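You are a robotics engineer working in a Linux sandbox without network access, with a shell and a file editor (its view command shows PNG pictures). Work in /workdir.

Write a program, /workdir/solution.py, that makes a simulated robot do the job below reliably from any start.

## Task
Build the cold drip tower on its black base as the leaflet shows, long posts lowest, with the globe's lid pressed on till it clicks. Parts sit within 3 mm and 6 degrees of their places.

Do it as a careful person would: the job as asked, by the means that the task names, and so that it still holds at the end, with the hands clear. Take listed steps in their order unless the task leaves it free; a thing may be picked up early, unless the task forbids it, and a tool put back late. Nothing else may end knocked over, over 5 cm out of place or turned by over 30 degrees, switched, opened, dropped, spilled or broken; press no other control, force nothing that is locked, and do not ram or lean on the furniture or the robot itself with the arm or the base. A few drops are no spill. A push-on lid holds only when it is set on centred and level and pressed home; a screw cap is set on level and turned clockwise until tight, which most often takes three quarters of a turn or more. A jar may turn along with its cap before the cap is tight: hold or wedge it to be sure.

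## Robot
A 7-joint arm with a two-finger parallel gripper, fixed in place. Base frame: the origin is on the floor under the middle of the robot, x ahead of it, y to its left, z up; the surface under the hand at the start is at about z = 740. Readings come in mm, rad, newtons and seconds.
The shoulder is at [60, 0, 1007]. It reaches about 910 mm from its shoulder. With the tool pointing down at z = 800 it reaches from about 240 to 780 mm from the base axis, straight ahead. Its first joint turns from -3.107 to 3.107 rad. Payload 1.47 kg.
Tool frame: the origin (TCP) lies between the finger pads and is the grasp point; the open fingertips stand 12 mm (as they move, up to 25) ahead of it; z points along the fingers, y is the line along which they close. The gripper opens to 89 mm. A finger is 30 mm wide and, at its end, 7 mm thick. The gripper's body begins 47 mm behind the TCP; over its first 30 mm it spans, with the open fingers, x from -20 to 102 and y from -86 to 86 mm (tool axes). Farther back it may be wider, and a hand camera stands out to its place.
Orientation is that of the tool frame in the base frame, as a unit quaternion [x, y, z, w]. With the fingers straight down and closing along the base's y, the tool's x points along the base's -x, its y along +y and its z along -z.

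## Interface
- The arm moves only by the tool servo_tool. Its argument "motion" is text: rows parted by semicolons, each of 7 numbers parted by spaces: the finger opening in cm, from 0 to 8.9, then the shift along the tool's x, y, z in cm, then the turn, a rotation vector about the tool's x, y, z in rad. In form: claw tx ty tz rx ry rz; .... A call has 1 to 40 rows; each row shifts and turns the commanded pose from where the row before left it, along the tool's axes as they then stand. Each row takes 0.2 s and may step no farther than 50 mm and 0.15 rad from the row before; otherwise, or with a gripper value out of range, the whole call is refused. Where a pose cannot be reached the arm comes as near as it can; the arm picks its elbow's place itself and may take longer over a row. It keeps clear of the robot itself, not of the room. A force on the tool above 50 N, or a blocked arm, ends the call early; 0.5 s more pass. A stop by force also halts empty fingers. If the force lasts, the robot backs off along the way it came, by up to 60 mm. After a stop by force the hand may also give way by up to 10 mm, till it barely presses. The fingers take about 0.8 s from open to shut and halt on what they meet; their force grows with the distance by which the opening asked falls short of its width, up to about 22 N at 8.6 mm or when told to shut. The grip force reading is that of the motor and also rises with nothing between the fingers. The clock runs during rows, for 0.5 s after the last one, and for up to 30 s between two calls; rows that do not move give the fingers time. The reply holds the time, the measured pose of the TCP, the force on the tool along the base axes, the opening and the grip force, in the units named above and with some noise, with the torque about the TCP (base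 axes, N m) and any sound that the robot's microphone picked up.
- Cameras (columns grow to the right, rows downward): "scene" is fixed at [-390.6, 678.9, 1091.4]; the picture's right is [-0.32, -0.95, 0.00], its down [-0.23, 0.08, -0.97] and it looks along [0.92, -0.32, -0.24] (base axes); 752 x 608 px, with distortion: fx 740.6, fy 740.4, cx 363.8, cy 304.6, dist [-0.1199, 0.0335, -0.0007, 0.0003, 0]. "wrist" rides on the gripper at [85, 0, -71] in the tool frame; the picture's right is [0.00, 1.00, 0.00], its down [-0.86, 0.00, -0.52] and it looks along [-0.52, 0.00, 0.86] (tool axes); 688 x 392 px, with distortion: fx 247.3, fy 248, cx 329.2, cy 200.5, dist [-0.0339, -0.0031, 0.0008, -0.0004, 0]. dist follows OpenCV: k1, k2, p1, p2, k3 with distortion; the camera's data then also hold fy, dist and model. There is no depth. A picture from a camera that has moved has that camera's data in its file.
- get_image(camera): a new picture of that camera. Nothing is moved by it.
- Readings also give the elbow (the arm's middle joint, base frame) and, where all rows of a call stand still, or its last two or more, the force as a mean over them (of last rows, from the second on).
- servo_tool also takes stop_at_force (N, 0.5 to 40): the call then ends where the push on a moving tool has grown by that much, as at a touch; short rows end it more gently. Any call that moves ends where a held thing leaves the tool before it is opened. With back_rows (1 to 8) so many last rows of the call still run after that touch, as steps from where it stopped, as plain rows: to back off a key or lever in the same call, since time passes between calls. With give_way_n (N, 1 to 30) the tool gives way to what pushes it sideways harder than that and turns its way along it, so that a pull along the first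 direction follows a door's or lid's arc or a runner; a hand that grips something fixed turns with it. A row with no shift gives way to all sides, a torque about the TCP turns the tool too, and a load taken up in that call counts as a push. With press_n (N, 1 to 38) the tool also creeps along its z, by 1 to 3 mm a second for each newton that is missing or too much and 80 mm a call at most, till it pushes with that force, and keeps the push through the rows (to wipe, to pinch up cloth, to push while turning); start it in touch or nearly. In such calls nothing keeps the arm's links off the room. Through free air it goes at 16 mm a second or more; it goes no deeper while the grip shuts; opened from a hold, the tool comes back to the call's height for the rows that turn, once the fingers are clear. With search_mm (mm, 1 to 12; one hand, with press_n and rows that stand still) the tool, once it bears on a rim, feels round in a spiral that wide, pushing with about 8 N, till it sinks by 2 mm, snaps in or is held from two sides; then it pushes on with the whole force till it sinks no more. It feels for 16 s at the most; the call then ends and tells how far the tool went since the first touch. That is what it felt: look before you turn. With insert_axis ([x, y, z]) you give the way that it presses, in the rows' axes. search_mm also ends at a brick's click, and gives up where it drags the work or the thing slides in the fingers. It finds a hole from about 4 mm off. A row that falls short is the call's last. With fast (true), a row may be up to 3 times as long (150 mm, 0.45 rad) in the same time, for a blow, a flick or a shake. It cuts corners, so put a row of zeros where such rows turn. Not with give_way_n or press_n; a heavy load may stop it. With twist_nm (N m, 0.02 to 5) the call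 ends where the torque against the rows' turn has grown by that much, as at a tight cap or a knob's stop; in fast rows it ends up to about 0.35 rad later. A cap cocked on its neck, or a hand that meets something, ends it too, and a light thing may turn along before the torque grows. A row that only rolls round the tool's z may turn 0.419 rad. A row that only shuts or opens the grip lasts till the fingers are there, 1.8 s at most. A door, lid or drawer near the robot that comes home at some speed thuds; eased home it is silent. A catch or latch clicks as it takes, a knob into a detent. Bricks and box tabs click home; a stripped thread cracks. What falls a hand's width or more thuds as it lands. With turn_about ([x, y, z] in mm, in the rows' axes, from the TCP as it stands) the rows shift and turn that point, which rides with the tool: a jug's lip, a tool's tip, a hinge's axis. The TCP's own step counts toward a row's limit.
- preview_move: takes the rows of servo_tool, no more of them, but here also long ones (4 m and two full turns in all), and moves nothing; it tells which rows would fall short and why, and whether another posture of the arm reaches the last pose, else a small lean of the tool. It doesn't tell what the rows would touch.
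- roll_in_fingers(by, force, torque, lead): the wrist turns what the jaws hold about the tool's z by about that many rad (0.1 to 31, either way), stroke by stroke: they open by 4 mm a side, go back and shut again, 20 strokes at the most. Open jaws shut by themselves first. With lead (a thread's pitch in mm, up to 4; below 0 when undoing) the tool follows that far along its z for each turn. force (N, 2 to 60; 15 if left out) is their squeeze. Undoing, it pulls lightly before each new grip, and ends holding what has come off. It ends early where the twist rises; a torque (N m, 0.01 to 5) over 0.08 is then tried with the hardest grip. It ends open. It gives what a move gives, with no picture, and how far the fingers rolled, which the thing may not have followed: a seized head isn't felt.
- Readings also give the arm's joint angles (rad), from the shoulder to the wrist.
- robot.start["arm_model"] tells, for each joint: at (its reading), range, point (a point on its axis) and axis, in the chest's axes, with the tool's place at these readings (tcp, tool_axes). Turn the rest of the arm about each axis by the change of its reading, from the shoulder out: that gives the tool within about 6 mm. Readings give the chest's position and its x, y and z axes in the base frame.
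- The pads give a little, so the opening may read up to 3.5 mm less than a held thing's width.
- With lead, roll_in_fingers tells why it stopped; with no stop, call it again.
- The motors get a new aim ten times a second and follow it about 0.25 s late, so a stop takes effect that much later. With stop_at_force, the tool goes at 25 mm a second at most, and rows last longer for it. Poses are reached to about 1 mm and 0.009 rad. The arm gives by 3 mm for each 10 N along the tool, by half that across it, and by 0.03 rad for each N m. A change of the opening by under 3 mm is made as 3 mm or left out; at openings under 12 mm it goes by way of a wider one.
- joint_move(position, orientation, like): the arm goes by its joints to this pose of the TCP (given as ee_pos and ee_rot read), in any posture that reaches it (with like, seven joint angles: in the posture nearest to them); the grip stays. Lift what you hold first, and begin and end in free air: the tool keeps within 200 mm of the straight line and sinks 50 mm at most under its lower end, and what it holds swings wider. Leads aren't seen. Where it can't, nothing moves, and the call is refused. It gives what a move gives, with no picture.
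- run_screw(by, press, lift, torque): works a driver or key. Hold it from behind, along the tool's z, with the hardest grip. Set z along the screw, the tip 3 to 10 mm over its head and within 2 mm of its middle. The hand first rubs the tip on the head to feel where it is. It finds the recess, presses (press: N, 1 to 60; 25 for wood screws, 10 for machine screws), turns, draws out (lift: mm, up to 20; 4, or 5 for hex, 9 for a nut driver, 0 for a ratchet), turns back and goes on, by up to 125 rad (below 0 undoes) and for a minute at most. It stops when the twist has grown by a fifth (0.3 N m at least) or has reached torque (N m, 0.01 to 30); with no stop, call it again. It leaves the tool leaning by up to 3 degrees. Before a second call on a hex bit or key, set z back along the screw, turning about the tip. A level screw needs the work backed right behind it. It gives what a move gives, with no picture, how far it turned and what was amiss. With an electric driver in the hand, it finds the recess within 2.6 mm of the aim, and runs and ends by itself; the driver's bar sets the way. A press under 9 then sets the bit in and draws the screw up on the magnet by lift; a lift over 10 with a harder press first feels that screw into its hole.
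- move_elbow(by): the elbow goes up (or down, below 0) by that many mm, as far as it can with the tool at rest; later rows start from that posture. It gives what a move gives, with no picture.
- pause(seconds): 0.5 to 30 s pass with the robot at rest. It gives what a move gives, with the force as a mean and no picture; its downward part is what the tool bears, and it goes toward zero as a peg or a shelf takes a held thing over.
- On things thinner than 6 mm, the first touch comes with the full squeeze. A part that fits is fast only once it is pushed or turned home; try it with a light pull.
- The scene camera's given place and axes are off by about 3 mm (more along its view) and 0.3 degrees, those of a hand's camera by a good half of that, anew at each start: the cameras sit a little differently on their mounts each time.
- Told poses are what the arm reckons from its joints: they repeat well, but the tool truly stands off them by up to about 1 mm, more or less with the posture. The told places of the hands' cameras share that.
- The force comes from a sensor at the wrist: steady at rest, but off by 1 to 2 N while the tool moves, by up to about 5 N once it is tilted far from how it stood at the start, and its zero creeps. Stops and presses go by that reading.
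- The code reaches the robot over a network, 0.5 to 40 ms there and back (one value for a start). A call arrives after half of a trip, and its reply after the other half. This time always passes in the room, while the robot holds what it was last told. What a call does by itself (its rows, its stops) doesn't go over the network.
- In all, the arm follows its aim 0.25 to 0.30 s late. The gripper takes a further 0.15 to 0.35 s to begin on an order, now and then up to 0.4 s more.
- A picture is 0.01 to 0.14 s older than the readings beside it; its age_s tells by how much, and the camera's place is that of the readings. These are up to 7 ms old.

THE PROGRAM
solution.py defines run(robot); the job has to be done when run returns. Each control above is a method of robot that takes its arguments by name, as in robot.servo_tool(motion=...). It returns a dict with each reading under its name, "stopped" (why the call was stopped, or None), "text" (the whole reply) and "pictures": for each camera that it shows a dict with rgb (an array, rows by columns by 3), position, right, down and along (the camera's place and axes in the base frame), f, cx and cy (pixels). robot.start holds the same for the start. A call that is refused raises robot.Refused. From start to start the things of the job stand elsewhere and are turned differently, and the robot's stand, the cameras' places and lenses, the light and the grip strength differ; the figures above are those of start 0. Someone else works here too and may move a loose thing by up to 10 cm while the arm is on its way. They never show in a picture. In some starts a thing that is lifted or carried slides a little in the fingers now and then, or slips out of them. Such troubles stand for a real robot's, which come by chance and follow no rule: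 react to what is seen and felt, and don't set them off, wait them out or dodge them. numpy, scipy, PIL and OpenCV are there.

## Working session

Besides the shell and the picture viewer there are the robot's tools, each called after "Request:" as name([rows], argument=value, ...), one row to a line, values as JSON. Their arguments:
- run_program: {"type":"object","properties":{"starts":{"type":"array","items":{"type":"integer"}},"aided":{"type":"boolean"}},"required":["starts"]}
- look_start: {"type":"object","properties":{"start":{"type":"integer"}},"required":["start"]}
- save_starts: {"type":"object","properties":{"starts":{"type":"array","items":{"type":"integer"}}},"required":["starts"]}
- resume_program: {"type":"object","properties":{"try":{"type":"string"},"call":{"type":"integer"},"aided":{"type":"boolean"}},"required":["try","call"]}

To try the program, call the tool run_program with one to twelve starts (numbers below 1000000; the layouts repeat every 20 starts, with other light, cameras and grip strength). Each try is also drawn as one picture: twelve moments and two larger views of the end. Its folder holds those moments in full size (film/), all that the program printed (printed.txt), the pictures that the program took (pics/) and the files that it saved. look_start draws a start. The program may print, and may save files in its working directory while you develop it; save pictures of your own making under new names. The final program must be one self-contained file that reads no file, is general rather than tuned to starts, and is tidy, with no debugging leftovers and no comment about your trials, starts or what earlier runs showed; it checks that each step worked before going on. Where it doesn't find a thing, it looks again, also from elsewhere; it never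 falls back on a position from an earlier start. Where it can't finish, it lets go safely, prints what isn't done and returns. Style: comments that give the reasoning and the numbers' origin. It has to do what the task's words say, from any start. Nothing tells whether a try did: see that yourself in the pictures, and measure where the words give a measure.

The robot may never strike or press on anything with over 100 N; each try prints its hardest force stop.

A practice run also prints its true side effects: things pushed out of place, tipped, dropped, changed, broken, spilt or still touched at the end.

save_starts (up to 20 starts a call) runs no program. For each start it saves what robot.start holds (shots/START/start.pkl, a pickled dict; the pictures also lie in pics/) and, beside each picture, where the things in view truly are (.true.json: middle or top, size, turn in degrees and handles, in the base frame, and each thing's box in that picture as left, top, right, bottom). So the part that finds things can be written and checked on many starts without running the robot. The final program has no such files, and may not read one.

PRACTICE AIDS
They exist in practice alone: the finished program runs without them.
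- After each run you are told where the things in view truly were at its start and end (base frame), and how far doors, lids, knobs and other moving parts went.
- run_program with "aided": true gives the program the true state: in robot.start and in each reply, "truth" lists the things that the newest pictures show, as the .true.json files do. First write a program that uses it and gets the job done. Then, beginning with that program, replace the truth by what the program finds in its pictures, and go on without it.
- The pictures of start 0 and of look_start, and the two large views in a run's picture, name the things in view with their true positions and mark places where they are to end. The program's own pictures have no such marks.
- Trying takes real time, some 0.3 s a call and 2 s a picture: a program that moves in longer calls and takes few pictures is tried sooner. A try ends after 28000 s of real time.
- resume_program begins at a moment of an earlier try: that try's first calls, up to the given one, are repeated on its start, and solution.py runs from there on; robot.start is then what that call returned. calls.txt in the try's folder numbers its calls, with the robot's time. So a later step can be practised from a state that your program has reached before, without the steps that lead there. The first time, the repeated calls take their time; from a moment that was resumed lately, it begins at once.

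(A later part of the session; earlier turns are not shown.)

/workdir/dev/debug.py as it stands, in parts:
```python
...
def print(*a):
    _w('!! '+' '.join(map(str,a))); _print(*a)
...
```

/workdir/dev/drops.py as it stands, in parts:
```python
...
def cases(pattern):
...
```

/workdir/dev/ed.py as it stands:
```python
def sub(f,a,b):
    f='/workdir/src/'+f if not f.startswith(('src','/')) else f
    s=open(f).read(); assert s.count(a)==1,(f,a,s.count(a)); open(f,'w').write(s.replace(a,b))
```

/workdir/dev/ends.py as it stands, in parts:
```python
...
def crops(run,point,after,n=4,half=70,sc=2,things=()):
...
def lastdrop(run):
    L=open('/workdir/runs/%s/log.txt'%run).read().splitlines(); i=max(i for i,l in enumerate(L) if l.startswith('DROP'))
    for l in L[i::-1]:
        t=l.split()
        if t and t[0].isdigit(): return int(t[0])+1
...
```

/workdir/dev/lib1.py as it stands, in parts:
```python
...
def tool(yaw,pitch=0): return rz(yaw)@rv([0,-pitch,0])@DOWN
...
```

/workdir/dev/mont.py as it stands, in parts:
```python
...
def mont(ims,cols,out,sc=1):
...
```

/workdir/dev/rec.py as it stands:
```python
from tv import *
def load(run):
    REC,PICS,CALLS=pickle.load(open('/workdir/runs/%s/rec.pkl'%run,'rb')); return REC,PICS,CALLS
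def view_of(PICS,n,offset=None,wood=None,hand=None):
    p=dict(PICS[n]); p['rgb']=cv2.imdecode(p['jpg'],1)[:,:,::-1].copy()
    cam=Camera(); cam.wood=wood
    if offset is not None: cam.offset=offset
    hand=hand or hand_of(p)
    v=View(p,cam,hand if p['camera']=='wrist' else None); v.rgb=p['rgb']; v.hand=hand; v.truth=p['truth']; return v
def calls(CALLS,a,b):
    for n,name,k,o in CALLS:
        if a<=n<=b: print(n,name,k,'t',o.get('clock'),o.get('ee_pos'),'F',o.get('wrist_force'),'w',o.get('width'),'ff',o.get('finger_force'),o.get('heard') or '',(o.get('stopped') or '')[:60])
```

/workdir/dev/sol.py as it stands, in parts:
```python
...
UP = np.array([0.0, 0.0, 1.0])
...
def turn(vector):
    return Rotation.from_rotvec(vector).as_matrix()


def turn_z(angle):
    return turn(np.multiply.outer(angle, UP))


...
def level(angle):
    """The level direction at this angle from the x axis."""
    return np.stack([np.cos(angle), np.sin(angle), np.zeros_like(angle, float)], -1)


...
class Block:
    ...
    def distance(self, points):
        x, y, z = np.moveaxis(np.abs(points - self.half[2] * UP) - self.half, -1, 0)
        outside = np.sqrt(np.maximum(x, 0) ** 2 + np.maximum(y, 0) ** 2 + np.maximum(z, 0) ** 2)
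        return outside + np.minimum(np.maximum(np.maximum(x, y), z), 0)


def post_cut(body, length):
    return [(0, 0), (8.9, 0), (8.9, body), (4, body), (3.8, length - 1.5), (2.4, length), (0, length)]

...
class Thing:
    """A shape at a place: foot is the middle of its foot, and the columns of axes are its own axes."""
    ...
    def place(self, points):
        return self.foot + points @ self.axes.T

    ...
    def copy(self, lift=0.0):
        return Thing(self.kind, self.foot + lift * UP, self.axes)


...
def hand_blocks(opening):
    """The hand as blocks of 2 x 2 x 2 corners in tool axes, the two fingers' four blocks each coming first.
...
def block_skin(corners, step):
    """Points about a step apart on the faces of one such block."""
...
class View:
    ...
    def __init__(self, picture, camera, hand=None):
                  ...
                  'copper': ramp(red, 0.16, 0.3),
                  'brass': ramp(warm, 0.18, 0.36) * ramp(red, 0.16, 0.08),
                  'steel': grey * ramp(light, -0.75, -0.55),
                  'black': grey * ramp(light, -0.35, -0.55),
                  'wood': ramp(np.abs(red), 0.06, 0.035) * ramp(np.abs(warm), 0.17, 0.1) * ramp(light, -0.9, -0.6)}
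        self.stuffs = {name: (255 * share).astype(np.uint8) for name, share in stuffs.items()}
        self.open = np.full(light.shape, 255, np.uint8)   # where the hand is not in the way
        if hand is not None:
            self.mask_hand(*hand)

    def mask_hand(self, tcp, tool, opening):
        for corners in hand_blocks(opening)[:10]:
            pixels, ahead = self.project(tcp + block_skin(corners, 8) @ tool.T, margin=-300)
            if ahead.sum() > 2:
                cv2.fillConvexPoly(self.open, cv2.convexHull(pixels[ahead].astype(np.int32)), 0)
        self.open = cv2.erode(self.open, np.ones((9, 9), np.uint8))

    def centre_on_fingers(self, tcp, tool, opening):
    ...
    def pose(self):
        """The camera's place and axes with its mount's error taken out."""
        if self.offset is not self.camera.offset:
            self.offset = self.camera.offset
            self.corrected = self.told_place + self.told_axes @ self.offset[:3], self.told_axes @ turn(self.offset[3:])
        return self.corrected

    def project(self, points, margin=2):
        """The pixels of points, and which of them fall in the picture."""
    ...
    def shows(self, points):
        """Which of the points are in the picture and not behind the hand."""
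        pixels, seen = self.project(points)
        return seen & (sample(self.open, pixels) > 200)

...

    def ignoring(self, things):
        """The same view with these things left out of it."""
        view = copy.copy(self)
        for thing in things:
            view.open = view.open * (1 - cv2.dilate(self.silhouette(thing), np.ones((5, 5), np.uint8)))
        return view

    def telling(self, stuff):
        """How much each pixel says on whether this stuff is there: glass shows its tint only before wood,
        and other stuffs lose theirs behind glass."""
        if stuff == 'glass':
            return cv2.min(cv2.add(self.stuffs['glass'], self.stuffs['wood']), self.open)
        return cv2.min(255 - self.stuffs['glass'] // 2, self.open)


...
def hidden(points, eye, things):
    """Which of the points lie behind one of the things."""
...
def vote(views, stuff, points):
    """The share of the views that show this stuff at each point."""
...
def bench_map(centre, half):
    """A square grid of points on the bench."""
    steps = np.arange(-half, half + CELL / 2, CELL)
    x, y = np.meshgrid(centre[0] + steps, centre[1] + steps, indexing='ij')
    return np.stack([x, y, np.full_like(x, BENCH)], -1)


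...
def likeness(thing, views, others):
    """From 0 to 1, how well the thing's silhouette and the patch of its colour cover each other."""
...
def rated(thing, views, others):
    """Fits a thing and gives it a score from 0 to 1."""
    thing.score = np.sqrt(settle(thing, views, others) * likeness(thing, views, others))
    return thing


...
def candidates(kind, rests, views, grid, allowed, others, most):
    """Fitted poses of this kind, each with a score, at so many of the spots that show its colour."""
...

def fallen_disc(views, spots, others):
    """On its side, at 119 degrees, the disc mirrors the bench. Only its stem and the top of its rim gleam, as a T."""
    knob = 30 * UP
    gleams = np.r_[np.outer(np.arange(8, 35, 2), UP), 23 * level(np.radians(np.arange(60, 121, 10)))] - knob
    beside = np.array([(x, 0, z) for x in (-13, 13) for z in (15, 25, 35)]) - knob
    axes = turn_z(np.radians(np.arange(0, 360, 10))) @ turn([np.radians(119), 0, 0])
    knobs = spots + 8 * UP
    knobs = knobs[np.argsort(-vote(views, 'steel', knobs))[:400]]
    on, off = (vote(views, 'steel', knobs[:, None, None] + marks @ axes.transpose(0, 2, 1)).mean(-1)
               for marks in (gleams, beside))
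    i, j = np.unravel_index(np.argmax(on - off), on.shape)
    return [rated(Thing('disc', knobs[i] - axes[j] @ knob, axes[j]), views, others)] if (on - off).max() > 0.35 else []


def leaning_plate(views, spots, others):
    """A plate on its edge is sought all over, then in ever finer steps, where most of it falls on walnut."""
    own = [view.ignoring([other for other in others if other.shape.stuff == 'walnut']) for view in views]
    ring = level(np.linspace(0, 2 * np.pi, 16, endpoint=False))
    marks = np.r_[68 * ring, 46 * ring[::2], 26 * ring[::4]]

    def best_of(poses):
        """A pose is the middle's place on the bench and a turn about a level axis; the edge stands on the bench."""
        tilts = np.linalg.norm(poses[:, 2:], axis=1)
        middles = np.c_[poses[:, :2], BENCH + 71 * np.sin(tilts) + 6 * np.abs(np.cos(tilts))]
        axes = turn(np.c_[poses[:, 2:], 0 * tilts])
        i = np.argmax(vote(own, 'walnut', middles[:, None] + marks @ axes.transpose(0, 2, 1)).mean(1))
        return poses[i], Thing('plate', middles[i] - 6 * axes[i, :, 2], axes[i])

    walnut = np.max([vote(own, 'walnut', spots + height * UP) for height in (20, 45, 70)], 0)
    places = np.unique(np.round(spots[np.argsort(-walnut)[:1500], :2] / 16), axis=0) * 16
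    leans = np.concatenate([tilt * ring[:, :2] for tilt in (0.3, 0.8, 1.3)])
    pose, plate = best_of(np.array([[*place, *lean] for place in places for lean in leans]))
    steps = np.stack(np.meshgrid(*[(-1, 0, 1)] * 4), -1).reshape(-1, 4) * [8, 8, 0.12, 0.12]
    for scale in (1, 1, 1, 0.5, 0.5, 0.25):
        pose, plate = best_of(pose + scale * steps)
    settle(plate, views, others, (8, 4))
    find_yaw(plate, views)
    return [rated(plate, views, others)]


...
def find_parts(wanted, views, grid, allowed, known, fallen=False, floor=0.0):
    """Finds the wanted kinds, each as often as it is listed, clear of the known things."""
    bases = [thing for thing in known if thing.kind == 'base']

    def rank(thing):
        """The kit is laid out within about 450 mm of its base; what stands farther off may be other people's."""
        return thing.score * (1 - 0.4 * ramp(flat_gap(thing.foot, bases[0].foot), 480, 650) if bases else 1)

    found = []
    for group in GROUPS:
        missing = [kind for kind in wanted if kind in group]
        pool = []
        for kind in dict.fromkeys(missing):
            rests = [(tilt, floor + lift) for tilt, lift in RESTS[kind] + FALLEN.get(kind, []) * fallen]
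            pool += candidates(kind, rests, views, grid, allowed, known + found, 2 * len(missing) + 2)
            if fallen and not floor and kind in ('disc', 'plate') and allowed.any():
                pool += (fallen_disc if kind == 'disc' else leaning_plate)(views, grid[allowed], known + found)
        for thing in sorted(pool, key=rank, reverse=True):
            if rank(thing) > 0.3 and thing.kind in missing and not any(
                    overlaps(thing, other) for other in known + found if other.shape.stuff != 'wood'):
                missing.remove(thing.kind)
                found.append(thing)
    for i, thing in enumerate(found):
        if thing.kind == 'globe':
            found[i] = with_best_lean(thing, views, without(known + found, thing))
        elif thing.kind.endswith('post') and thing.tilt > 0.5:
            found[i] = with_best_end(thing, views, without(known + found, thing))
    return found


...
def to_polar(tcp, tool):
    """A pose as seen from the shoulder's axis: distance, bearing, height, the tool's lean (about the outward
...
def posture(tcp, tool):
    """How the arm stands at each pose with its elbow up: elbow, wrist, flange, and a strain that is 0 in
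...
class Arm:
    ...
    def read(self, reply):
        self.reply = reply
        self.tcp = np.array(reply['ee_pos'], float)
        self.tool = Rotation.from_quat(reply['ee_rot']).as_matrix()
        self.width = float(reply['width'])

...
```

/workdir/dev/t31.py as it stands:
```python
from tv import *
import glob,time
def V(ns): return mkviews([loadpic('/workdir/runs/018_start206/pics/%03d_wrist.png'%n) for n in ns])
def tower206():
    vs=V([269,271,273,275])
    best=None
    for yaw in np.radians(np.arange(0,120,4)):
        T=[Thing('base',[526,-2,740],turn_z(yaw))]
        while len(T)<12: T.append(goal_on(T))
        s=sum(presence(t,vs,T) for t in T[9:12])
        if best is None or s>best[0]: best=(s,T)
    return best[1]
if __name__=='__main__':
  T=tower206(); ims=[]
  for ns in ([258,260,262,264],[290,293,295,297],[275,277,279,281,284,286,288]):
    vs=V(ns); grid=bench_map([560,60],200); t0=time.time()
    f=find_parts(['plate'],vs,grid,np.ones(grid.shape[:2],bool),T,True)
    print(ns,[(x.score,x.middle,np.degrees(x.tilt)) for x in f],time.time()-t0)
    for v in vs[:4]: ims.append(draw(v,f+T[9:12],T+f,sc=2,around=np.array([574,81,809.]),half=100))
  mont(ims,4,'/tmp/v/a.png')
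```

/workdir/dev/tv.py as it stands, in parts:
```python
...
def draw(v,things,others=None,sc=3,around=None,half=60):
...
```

```bash
cd /workdir/runs; grep -c unwound 021_*/log.txt | tr '\n' ' '; echo; grep -h unwound 021_*/log.txt | cut -c1-110 | head -30; cd ../dev; cat > t34.py <<'E'
from rec import *
R,P,C=load(sys.argv[1]); a,b=int(sys.argv[2]),int(sys.argv[3])
for n,name,k,o in C:
    if a<=n<=b and name!='get_image':
        tcp=np.array(o['ee_pos']); tool=Rotation.from_quat(o['ee_rot']).as_matrix()
        print(n,name[:5],k.get('motion',''),to_polar(tcp,tool),'j',np.array(o['joint angles']),'el',round(o['elbow'][2]-posture(tcp,tool)[0][2]),'st %.1f'%posture(tcp,tool)[3],(o.get('stopped') or '')[:40])
E
grep -A22 'DROP disc' ../runs/021_start251/log.txt | cut -c1-170
```

```text
021_start240/log.txt:0 021_start241/log.txt:0 021_start242/log.txt:2 021_start243/log.txt:1 021_start244/log.txt:0 021_start245/log.txt:1 021_start246/log.txt:8 021_start247/log.txt:2 021_start248/log.txt:1 021_start249/log.txt:0 021_start250/log.txt:1 021_start251/log.txt:0 
  151 unwound  first -1.20 joints [-1.   0.   2.4  1.5 -0.   1.7  0. ]
  522 unwound  first 2.64 joints [ 2.3 -0.  -2.1  1.4 -0.   1.7  0. ]
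  386 unwound  first 2.23 joints [ 1.7 -0.  -1.7  1.5 -0.   1.7  0. ]
  343 unwound  first -2.00 joints [-1.7  0.   1.7  1.5  0.   1.7 -0. ]
  260 unwound  first 2.47 joints [ 2.3 -0.  -2.3  1.4 -0.   1.7  0. ]
  315 unwound  first -2.28 joints [-1.9 -0.   2.3  1.4  0.   1.7  0. ]
  325 unwound  first -1.90 joints [-1.9 -0.   2.1  1.5  0.   1.7 -0. ]
  329 unwound  first -1.68 joints [-1.6 -0.   2.2  1.5  0.   1.7 -0. ]
  334 unwound  first -2.50 joints [-2.1  0.   2.5  1.5 -0.   1.7  0. ]
  338 unwound  first -1.29 joints [-1.4 -0.   2.1  1.4  0.   1.7 -0. ]
  342 unwound  first -2.03 joints [-2.  -0.   2.3  1.4  0.   1.7 -0. ]
  346 unwound  first -1.83 joints [-0.2  0.   0.2  1.5 -0.   1.7  0. ]
  504 unwound  first 2.21 joints [ 0.4  0.  -0.1  1.5  0.   1.7 -0. ]
  601 unwound  first 2.64 joints [ 0.9 -0.2 -0.1  1.8 -0.1  1.4  0.1]
  168 unwound  first 2.59 joints [ 0.9 -0.  -0.1  1.5 -0.   1.7  0. ]
  317 unwound  first 1.95 joints [ 0.4  0.  -0.3  1.5 -0.   1.7  0. ]
DROP disc at row 1 tcp [574.2, 374.6, 1017.9]
!! Setback: the disc slipped out of the fingers while on the way
  233 tower plate support 0.47 moved [0.3 0.1 0. ] ERR[-0.4  1.1 -0. ] tilt 0/0 yaw -0.3 TRIAL ERR[-0.1  1.2 -0. ] tilt 0/0 yaw -0.3
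  233 checked cylinder seated 0.41 astray 0.44 ERR[-0.1  1.1 -0. ] tilt 0/0 TRIAL ERR[-1.8  1.5 -0.4] tilt 2/0
  249 found short post score 0.69 at [198.2 617.9 791. ] ERR[-0.8  1.9  0. ] tilt 0/0
  249 found disc score 0.32 at [838.  303.3 754.1] ERR[ 333.  -123.7    0.1] tilt 122/119
!! Setback: there is no way to take the disc
  277 found disc score 0.37 at [707.9 420.3 791.7] ERR[202.9  -6.7  37.7] tilt 0/119
277 plan disc cost 3.77 polar [766.9   0.6 825.4  -0.   -0.4  -0.1] opening 31.70 aside None cam [-1.3 -0.9  1.4] t 556.50 cpu 80.19
!! Setback: while on the way: the arm fell short
279 plan disc cost 3.77 polar [766.9   0.6 825.4  -0.   -0.4  -0.1] opening 31.70 aside None cam [-1.3 -0.9  1.4] t 564.70 cpu 80.91
!! Setback: while on the way: the arm fell short
281 plan disc cost 3.77 polar [766.9   0.6 825.4  -0.   -0.4  -0.1] opening 31.70 aside None cam [-1.3 -0.9  1.4] t 567.80 cpu 81.62
!! Setback: while on the way: the arm fell short
283 plan disc cost 3.77 polar [766.9   0.6 825.4  -0.   -0.4  -0.1] opening 31.70 aside None cam [-1.3 -0.9  1.4] t 570.80 cpu 82.28
!! Setback: while on the way: the arm fell short
285 plan disc cost 3.77 polar [766.9   0.6 825.4  -0.   -0.4  -0.1] opening 31.70 aside None cam [-1.3 -0.9  1.4] t 573.80 cpu 82.91
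!! Setback: while on the way: the arm fell short
287 plan disc cost 3.77 polar [766.9   0.6 825.4  -0.   -0.4  -0.1] opening 31.70 aside None cam [-1.3 -0.9  1.4] t 576.80 cpu 83.51
!! Setback: while on the way: the arm fell short
289 plan disc cost 3.77 polar [766.9   0.6 825.4  -0.   -0.4  -0.1] opening 31.70 aside None cam [-1.3 -0.9  1.4] t 579.80 cpu 84.15
!! Setback: while on the way: the arm fell short
!! Not done. Not on the tower: disc, spreader, short post, short post, short post, plate, globe, lid, rod. The lid has not clicked.
```

```bash
cd /workdir/dev; for s in 240 244; do grep -A26 'DROP disc' ../runs/021_start$s/log.txt | grep -v 'tower\|checked' | cut -c1-150; done; python3 drops.py '021_*' 'disc|rod'; python3 - <<'E'
from ends import *
ims=[]
for s,p in [(240,[635,38,754]),(244,[632,245,754]),(251,[505,427,754]),(242,[712,418,746])]:
    r='021_start%d'%s; ims+=crops(r,p,lastdrop(r),n=6,half=42,sc=3)
mont(ims,6,'/tmp/v/a.png')
E
```

```text
DROP disc at row 8 tcp [592.8, 220.7, 1017.3]
!! Setback: the disc slipped out of the fingers while on the way
  396 found short post score 0.73 at [240.3 588.4 791. ] ERR[-0.7  0.4  0. ] tilt 0/0
  396 found disc score 0.35 at [778.3 325.2 754.4] ERR[143.3 287.2   0.4] tilt 120/119
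  404 found spreader score 0.85 at [715.4 278.4 748. ] ERR[-0.6  1.4  0. ] tilt 0/0
!! Setback: there is no way to take the disc
  420 found disc score 0.31 at [781.9 318.7 756.1] ERR[146.9 280.7   2.1] tilt 126/119
!! Setback: there is no way to take the disc
  436 found short post score 0.73 at [240.5 588.4 791. ] ERR[-0.5  0.4  0. ] tilt 0/0
  453 found disc score 0.31 at [780.8 320.4 756.1] ERR[145.8 282.4   2.1] tilt 127/119
  461 found spreader score 0.61 at [715.1 278.4 748. ] ERR[-0.9  1.4  0. ] tilt 0/0
  461 found disc score 0.49 at [826.1 298.9 757.5] ERR[191.1 260.9   3.5] tilt 0/119
!! Setback: there is no way to take the disc
  469 found spreader score 0.73 at [715.1 278.3 748. ] ERR[-0.9  1.3  0. ] tilt 0/0
!! Setback: there is no way to take the disc
  485 found short post score 0.73 at [240.3 588.3 791. ] ERR[-0.7  0.3  0. ] tilt 0/0
  485 found disc score 0.32 at [775.5 325.5 755.2] ERR[140.5 287.5   1.2] tilt 121/119
!! Setback: there is no way to take the disc
  502 found disc score 0.32 at [781.5 319.1 755.5] ERR[146.5 281.1   1.5] tilt 125/119
  510 found spreader score 0.66 at [715.2 278.7 748. ] ERR[-0.8  1.7  0. ] tilt 0/0
!! Setback: there is no way to take the disc
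!! Setback: no disc is to be seen
!! Setback: no disc is to be seen
real time 1760 cpu 156
DROP disc at row 12 tcp [531.7, 230.7, 982.6]
!! Setback: the disc slipped out of the fingers while on the way
  168 found disc score 0.34 at [740.9 285.5 794.1] ERR[108.9  40.5  40.1] tilt 0/119
174 plan disc cost 3.49 polar [734.8   0.4 828.1  -0.   -0.3  -0. ] opening 31.70 aside None cam [ 1.  -0.3  1.5] t 346.20 cpu 43.86
  176 seen disc there 0.06 ERR[108.9  40.4  40.1] tilt 0/119
  185 found disc score 0.36 at [772.1 282.2 769.1] ERR[140.1  37.2  15.1] tilt 8/119
!! Setback: the disc was not where it had been seen
!! Setback: there is no way to take the disc
  201 found disc score 0.34 at [883.6 106.9 754.7] ERR[ 251.6 -138.1    0.7] tilt 123/119
  210 found disc score 0.32 at [762.6 283.2 792.5] ERR[130.6  38.2  38.5] tilt 13/119
!! Setback: there is no way to take the disc
210 plan disc cost 3.47 polar [748.9   0.4 825.4   0.1  -0.3   0.1] opening 31.70 aside None cam [ 1.  -0.3  1.5] t 445.20 cpu 78.67
  212 seen disc there 0.17 ERR[130.4  38.5  38.4] tilt 13/119
  227 found disc score 0.36 at [803.8 236.8 769.5] ERR[171.8  -8.2  15.5] tilt 11/119
!! Setback: the fingers shut to 0 mm at the disc
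227 plan disc cost 5.38 polar [764.9   0.3 798.6   0.3  -1.    0.2] opening 31.70 aside [582.1 -65.8 756.3] cam [ 1.  -0.3  1.5] t 481.50 cpu 94.24
  229 seen disc there 0.40 ERR[171.7  -7.9  15.5] tilt 11/119
  242 found disc score 0.33 at [803.3 237.2 769.1] ERR[171.3  -7.8  15.1] tilt 7/119
!! Setback: the fingers shut to 0 mm at the disc
  250 found disc score 0.33 at [803.9 237.  768.6] ERR[171.9  -8.   14.6] tilt 9/119
!! Setback: there is no way to take the disc
  258 found disc score 0.32 at [803.  236.7 769.4] ERR[171.   -8.3  15.4] tilt 8/119
!! Setback: there is no way to take the disc
258 plan disc cost 7.98 polar [764.6   0.3 799.2   0.3  -0.9   0.3] opening 31.70 aside [582.1 -65.8 756.3] cam [ 1.  -0.3  1.5] t 582.50 cpu 142.07
  260 seen disc there 0.38 ERR[171.7  -8.2  15.5] tilt 9/119
021_start240 368 disc true ([635.0, 38.0, 754.0], 119) moved 188 | 0.37 err [ 79. 371.   4.] tilt 0 0s
021_start242 258 disc true ([414.0, 314.0, 757.0], 0) moved 123 | 0.51 err [-0.  1.  0.] tilt 0 0s
021_start242 516 rod true ([712.0, 418.0, 746.0], 85) moved 222 | 0s
021_start243 228 disc true ([516.0, 21.0, 757.0], 0) moved 215 | 0s
021_start244 162 disc true ([632.0, 245.0, 754.0], 119) moved 101 | 0.34 err [108.  41.  41.] tilt 0 0s
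021_start247 47 disc true ([823.0, 180.0, 757.0], 0) moved 65 | 0.55 err [-1. -0.  4.] tilt 0 0s
021_start247 437 disc true ([458.0, 494.0, 757.0], 0) moved 113 | 0.53 err [ 2. -0.  4.] tilt 0 0s
021_start248 158 disc true ([393.0, 312.0, 888.0], 19) moved 55 | 0s
021_start249 446 rod true ([628.0, 108.0, 746.0], 86) moved 20 | 0.55 err [ 1. -0.  1.] tilt 85 0s
021_start251 221 disc true ([505.0, 427.0, 754.0], 119) moved 87 | 0.35 err [247.   1.   4.] tilt 0 0s
```

View /tmp/v/a.png

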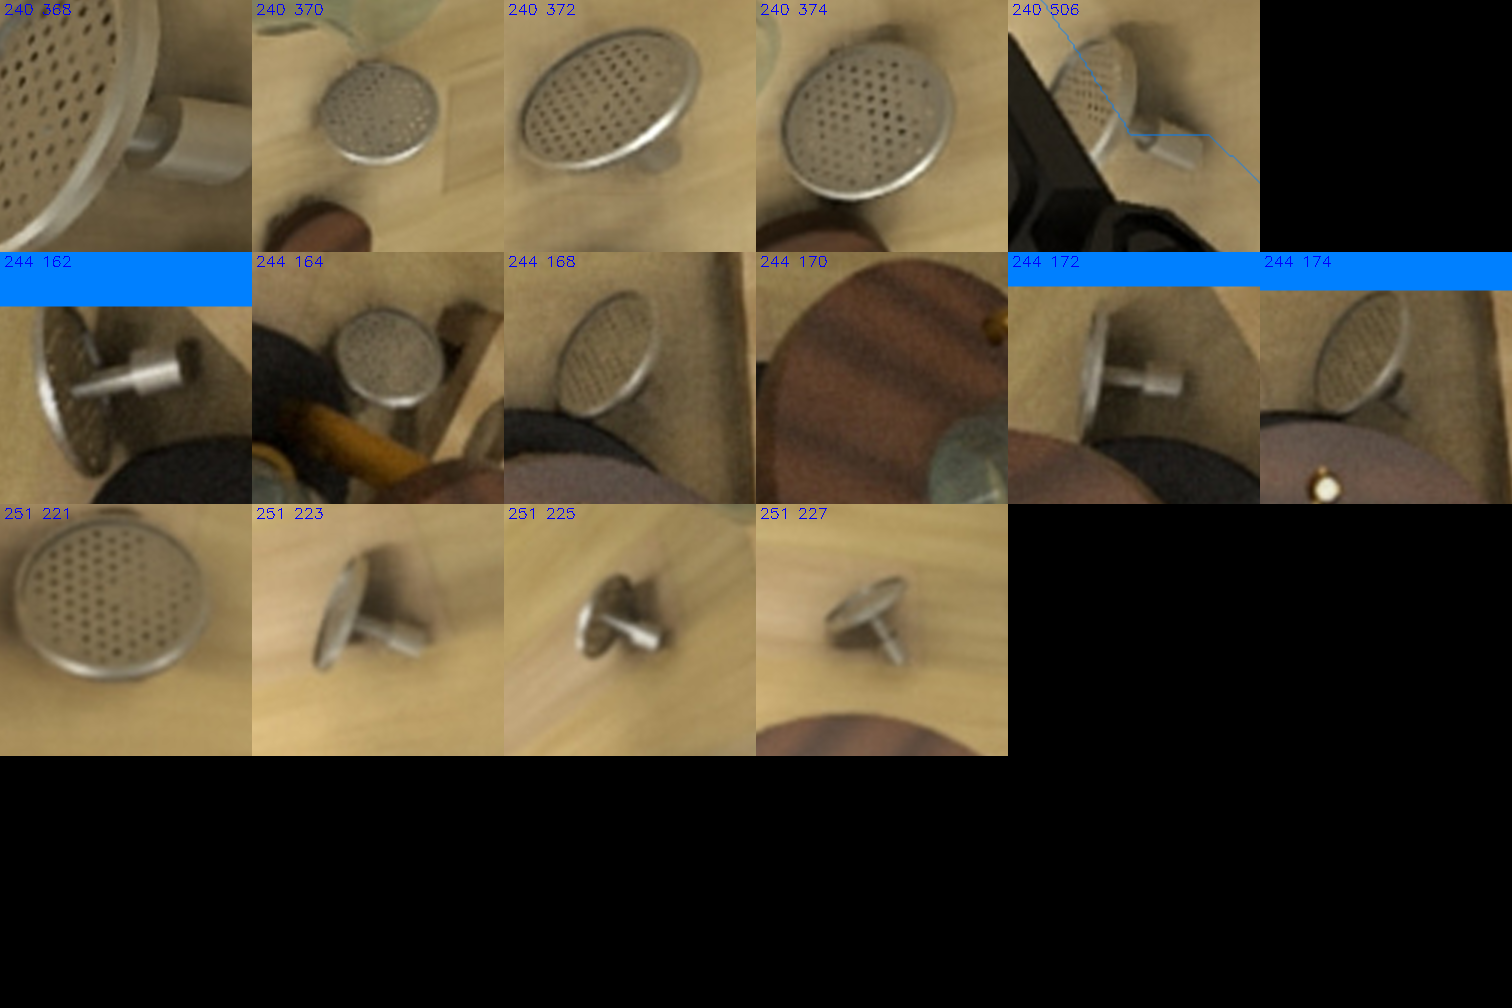

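```bash
cd /workdir/dev; python3 - <<'E'
from ed import sub
sub('10_parts.py','''        return outside + np.minimum(np.maximum(np.maximum(x, y), z), 0)
''','''        return outside + np.minimum(np.maximum(np.maximum(x, y), z), 0)

    def skin(self, step):
        return block_skin(np.stack(np.meshgrid([-1, 1], [-1, 1], [0, 2]), -1) * self.half, step)
''')
sub('20_see.py','''    def mask_hand(self, tcp, tool, opening):
        for corners in hand_blocks(opening)[:10]:
            pixels, ahead = self.project(tcp + block_skin(corners, 8) @ tool.T, margin=-300)
            if ahead.sum() > 2:
                cv2.fillConvexPoly(self.open, cv2.convexHull(pixels[ahead].astype(np.int32)), 0)
        self.open = cv2.erode(self.open, np.ones((9, 9), np.uint8))
''','''    def leave_out(self, skins):
        """Leaves out of the view what each of these sets of points encloses, and 4 pixels round that."""
        rest = np.full_like(self.open, 255)
        for points in skins:
            pixels, ahead = self.project(points, margin=-300)
            if ahead.sum() > 2:
                cv2.fillConvexPoly(rest, cv2.convexHull(pixels[ahead].astype(np.int32)), 0)
        self.open = cv2.min(self.open, cv2.erode(rest, np.ones((9, 9), np.uint8)))

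    def ignoring(self, things):
        """The same view with these things left out of it."""
        view = copy.copy(self)
        view.leave_out([thing.place(thing.shape.skin(15)) for thing in things])
        return view
''')
sub('20_see.py','''            self.mask_hand(*hand)
''','''            tcp, tool, opening = hand
            self.leave_out([tcp + block_skin(corners, 8) @ tool.T for corners in hand_blocks(opening)[:10]])
''')
s=open('/workdir/src/20_see.py').read()
a=s.rindex('    def ignoring'); b=s.index('    def telling')
open('/workdir/src/20_see.py','w').write(s[:a]+s[b:])
f='30_find.py'
s=open('/workdir/src/'+f).read()
a=s.index('def fallen_disc'); b=s.index('def leaning_plate')
s=s[:a]+'''def fallen_discs(views, spots, others):
    """On its side, at 119 degrees, the disc mirrors the bench. Only its stem and the top of its rim gleam, as a T."""
    top = np.array([0, 23.0, 1.5])
    rim = 23 * level(np.radians(np.arange(45, 136, 7.5))) + 1.5 * UP
    gleams = np.r_[np.outer(np.arange(12, 35, 3), UP), rim] - top
    beside = np.array([(x, 0, z) for x in (-14, 14) for z in (20, 35)] + [(x, 32, 1.5) for x in (-12, 0, 12)]) - top
    axes = turn_z(np.radians(np.arange(0, 360, 10))) @ turn([np.radians(119), 0, 0])
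    tops = spots + 41 * UP
    tops = tops[np.argsort(-vote(views, 'steel', tops))[:600]]
    on, off = (vote(views, 'steel', tops[:, None, None] + marks @ axes.transpose(0, 2, 1)).mean(-1)
               for marks in (gleams, beside))
    score, found = on - off, []
    while score.max() > 0.15 and len(found) < 6:
        i, j = np.unravel_index(np.argmax(score), score.shape)
        found.append(rated(Thing('disc', tops[i] - axes[j] @ top, axes[j]), views, others))
        score[np.ix_(np.linalg.norm(tops - tops[i], axis=1) < 25, axes[:, :, 2] @ axes[j, :, 2] > 0.6)] = 0
    return [disc for disc in found if disc.tilt > 1.5]


'''+s[b:]
open('/workdir/src/'+f,'w').write(s)
sub(f,'''            pool += candidates(kind, rests, views, grid, allowed, known + found, 2 * len(missing) + 2)
            if fallen and not floor and kind in ('disc', 'plate') and allowed.any():
                pool += (fallen_disc if kind == 'disc' else leaning_plate)(views, grid[allowed], known + found)
''','''            paper = [thing for thing in known if thing.kind == 'leaflet' and kind == 'disc']   # it is as grey as steel
            own = [view.ignoring(paper) for view in views] if paper else views
            pool += candidates(kind, rests, own, grid, allowed, known + found, 2 * len(missing) + 2)
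            if fallen and not floor and kind in ('disc', 'plate') and allowed.any():
                pool += (fallen_discs if kind == 'disc' else leaning_plate)(own, grid[allowed], known + found)
''')
E
cat ../src/[0-9]*.py > sol.py; cat > t30.py <<'E'
from drops import *
for pat in ('020_start231','021_start240','021_start244','021_start251'):
  for run,kind,ks,views,known,point,t in cases(pat):
    if kind!='disc' or t['tilt']<90: continue
    R,P,C=load(run); r=R[-1]
    c=np.array(t['centre'],float)
    allv=[view_of(P,k,r['offset'],r['wood']) for k in sorted(P) if k>=ks[0]][:15]
    L=[k for k in known if k.kind=='leaflet']
    for vs,grid in ((allv[:4],bench_map(point,200)),(allv[7:15],bench_map([520,200],450))):
        own=[v.ignoring(L) for v in vs]
        ok=np.ones(grid.shape[:2],bool)
        for l in L:
            q=(grid-l.foot)@turn_z(l.yaw); ok&=q[...,1]<0
        ok&=np.linalg.norm(grid-c,axis=-1)<330
        f=fallen_discs(own,grid[ok],known)
        print(run,[(round(x.score,2),round(likeness(x,own,known),2),round(np.linalg.norm(x.middle-c)),round(np.degrees(x.tilt))) for x in f],'|',[(round(x.score,2),round(np.linalg.norm(x.middle-c)),round(np.degrees(x.tilt))) for x in find_parts(['disc'],vs,grid,ok,known,True)])
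E
python3 t30.py | sed 's/np.float64//g'
```

```text
020_start231 [((0.41), 0.6, 2, 120), ((0.25), 0.6, 6, 120), ((0.32), 0.6, 285, 122), ((0.19), (0.46), 6, 125), ((0.31), 0.6, 283, 116), ((0.17), (0.48), 6, 123)] | [((0.41), 2, 120)]
020_start231 [((0.39), 0.6, 1, 122), ((0.24), (0.5), 10, 126), ((0.24), 0.6, 7, 119), ((0.2), (0.4), 3, 120), ((0.2), 0.6, 319, 120), ((0.22), 0.6, 288, 121)] | [((0.39), 1, 122)]
021_start240 [((0.42), 0.6, 1, 116), ((0.25), 0.6, 8, 117), ((0.25), (0.6), 17, 122), ((0.15), 0.6, 240, 120), ((0.17), (0.46), 142, 120), ((0.18), (0.37), 24, 112)] | [((0.42), 1, 116)]
021_start240 [((0.42), 0.6, 1, 120), ((0.25), 0.6, 217, 124), ((0.29), 0.6, 9, 113), ((0.19), (0.54), 185, 120), ((0.2), 0.6, 311, 126), ((0.16), 0.6, 257, 122)] | [((0.42), 1, 120)]
021_start244 [((0.42), 0.6, 1, 119), ((0.3), 0.6, 10, 115), ((0.2), (0.39), 21, 120), ((0.09), (0.08), 161, 120), ((0.25), 0.6, 6, 115), ((0.2), (0.28), 28, 112)] | [((0.42), 1, 119)]
021_start244 [((0.43), 0.6, 2, 121), ((0.28), (0.6), 8, 118), ((0.2), (0.33), 9, 122), ((0.22), (0.46), 7, 126)] | [((0.43), 2, 121)]
021_start251 [((0.43), 0.6, 2, 120), ((0.26), 0.6, 11, 115), ((0.22), (0.44), 6, 115), ((0.19), (0.48), 13, 116), ((0.13), (0.17), 126, 118), ((0.1), (0.09), 181, 119)] | [((0.43), 2, 120)]
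021_start251 [((0.41), 0.6, 2, 120), ((0.26), 0.6, 12, 114), ((0.26), (0.57), 6, 120), ((0.2), 0.6, 319, 118), ((0.26), (0.58), 3, 118), ((0.17), 0.6, 312, 120)] | [((0.41), 2, 120)]
```

```bash
cd /workdir/dev; python3 t31.py | cut -c1-150; python3 - <<'E'
from ends import *
r='021_start242'; R,P,C=load(r); n=lastdrop(r); p=np.array([712,418,746.]); ims=[]
known=[Thing(*t) for t in R[-1]['things']]
print([ (k.kind,k.foot.round(),np.degrees(k.yaw).round()) for k in known if k.kind in('leaflet','rack','base')])
for k in sorted(P):
    if k<n: continue
    v=view_of(P,k,R[-1]['offset'],R[-1]['wood'])
    if v.shows(p[None])[0] and not hidden(p[None],v.pose()[0],known)[0]:
        im=draw(v,[],sc=3,around=p,half=42); cv2.putText(im,'%d %.0f'%(k,np.linalg.norm(v.pose()[0]-p)),(3,14),0,.5,(255,0,0),1); ims.append(im)
print(len(ims)); mont(ims[:12],6,'/tmp/v/a.png')
E
```

```text
[258, 260, 262, 264] [(np.float64(0.6601675306925202), array([574.26,  81.52, 808.34]), np.float64(72.17353053286567))] 0.2870213985443115
[290, 293, 295, 297] [(np.float64(0.6669415344451467), array([574.61,  81.75, 808.21]), np.float64(72.01925425510404))] 0.23398756980895996
[275, 277, 279, 281, 284, 286, 288] [(np.float64(0.6834296878918117), array([575.36,  82.63, 807.64]), np.float64(71.81461323044829))] 0.3465971946716
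[('leaflet', array([829., 357., 740.]), np.float64(-46.0)), ('rack', array([620., 259., 740.]), np.float64(45.0)), ('base', array([492., 409., 740.]), np.float64(33.0))]
33
```

View /tmp/v/a.png

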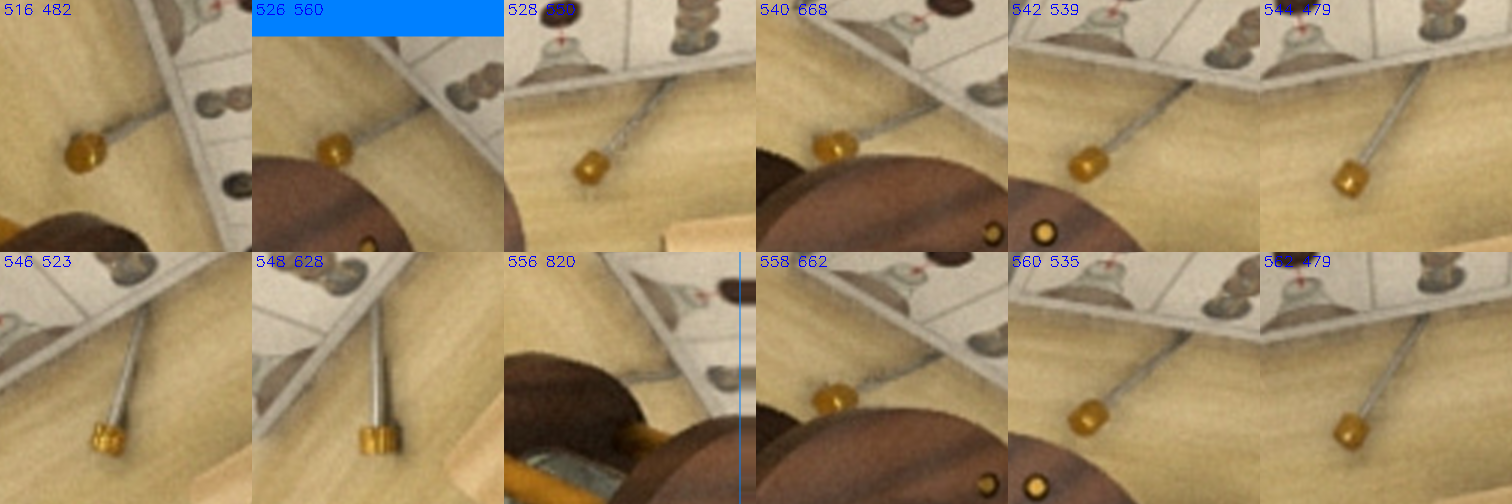

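```bash
cd /workdir; ls; ls dev; wc -l src/*.py; ls -d try* runs* 2>/dev/null | head
```

```text
dev
pics
runs
shots
solution.py
src
start0
aided0.py
build.sh
data.py
debug.py
dropper.py
drops.py
ed.py
ends.py
final.sh
final_018.py
lib0.py
lib1.py
ls.py
mc.py
mk.sh
mkworlds.py
mont.py
rec.py
seat.py
shapefit.py
sol.py
src_017
src_018
t1.py
t10.py
t11.py
t12.py
t13.py
t14.py
t15.py
t16.py
t17.py
t18.py
t19.py
t2.py
t20.py
t21.py
t22.py
t23.py
t3.py
t30.py
t31.py
t32.py
t33.py
t34.py
t4.py
t5.py
t6.py
t7.py
t8.py
t9.py
tv.py
util.py
worlds.pkl
    65 src/00_head.py
   188 src/10_parts.py
   304 src/20_see.py
   365 src/30_find.py
   306 src/40_plan.py
   146 src/45_order.py
   100 src/50_arm.py
   552 src/60_job.py
  2026 total
runs
```

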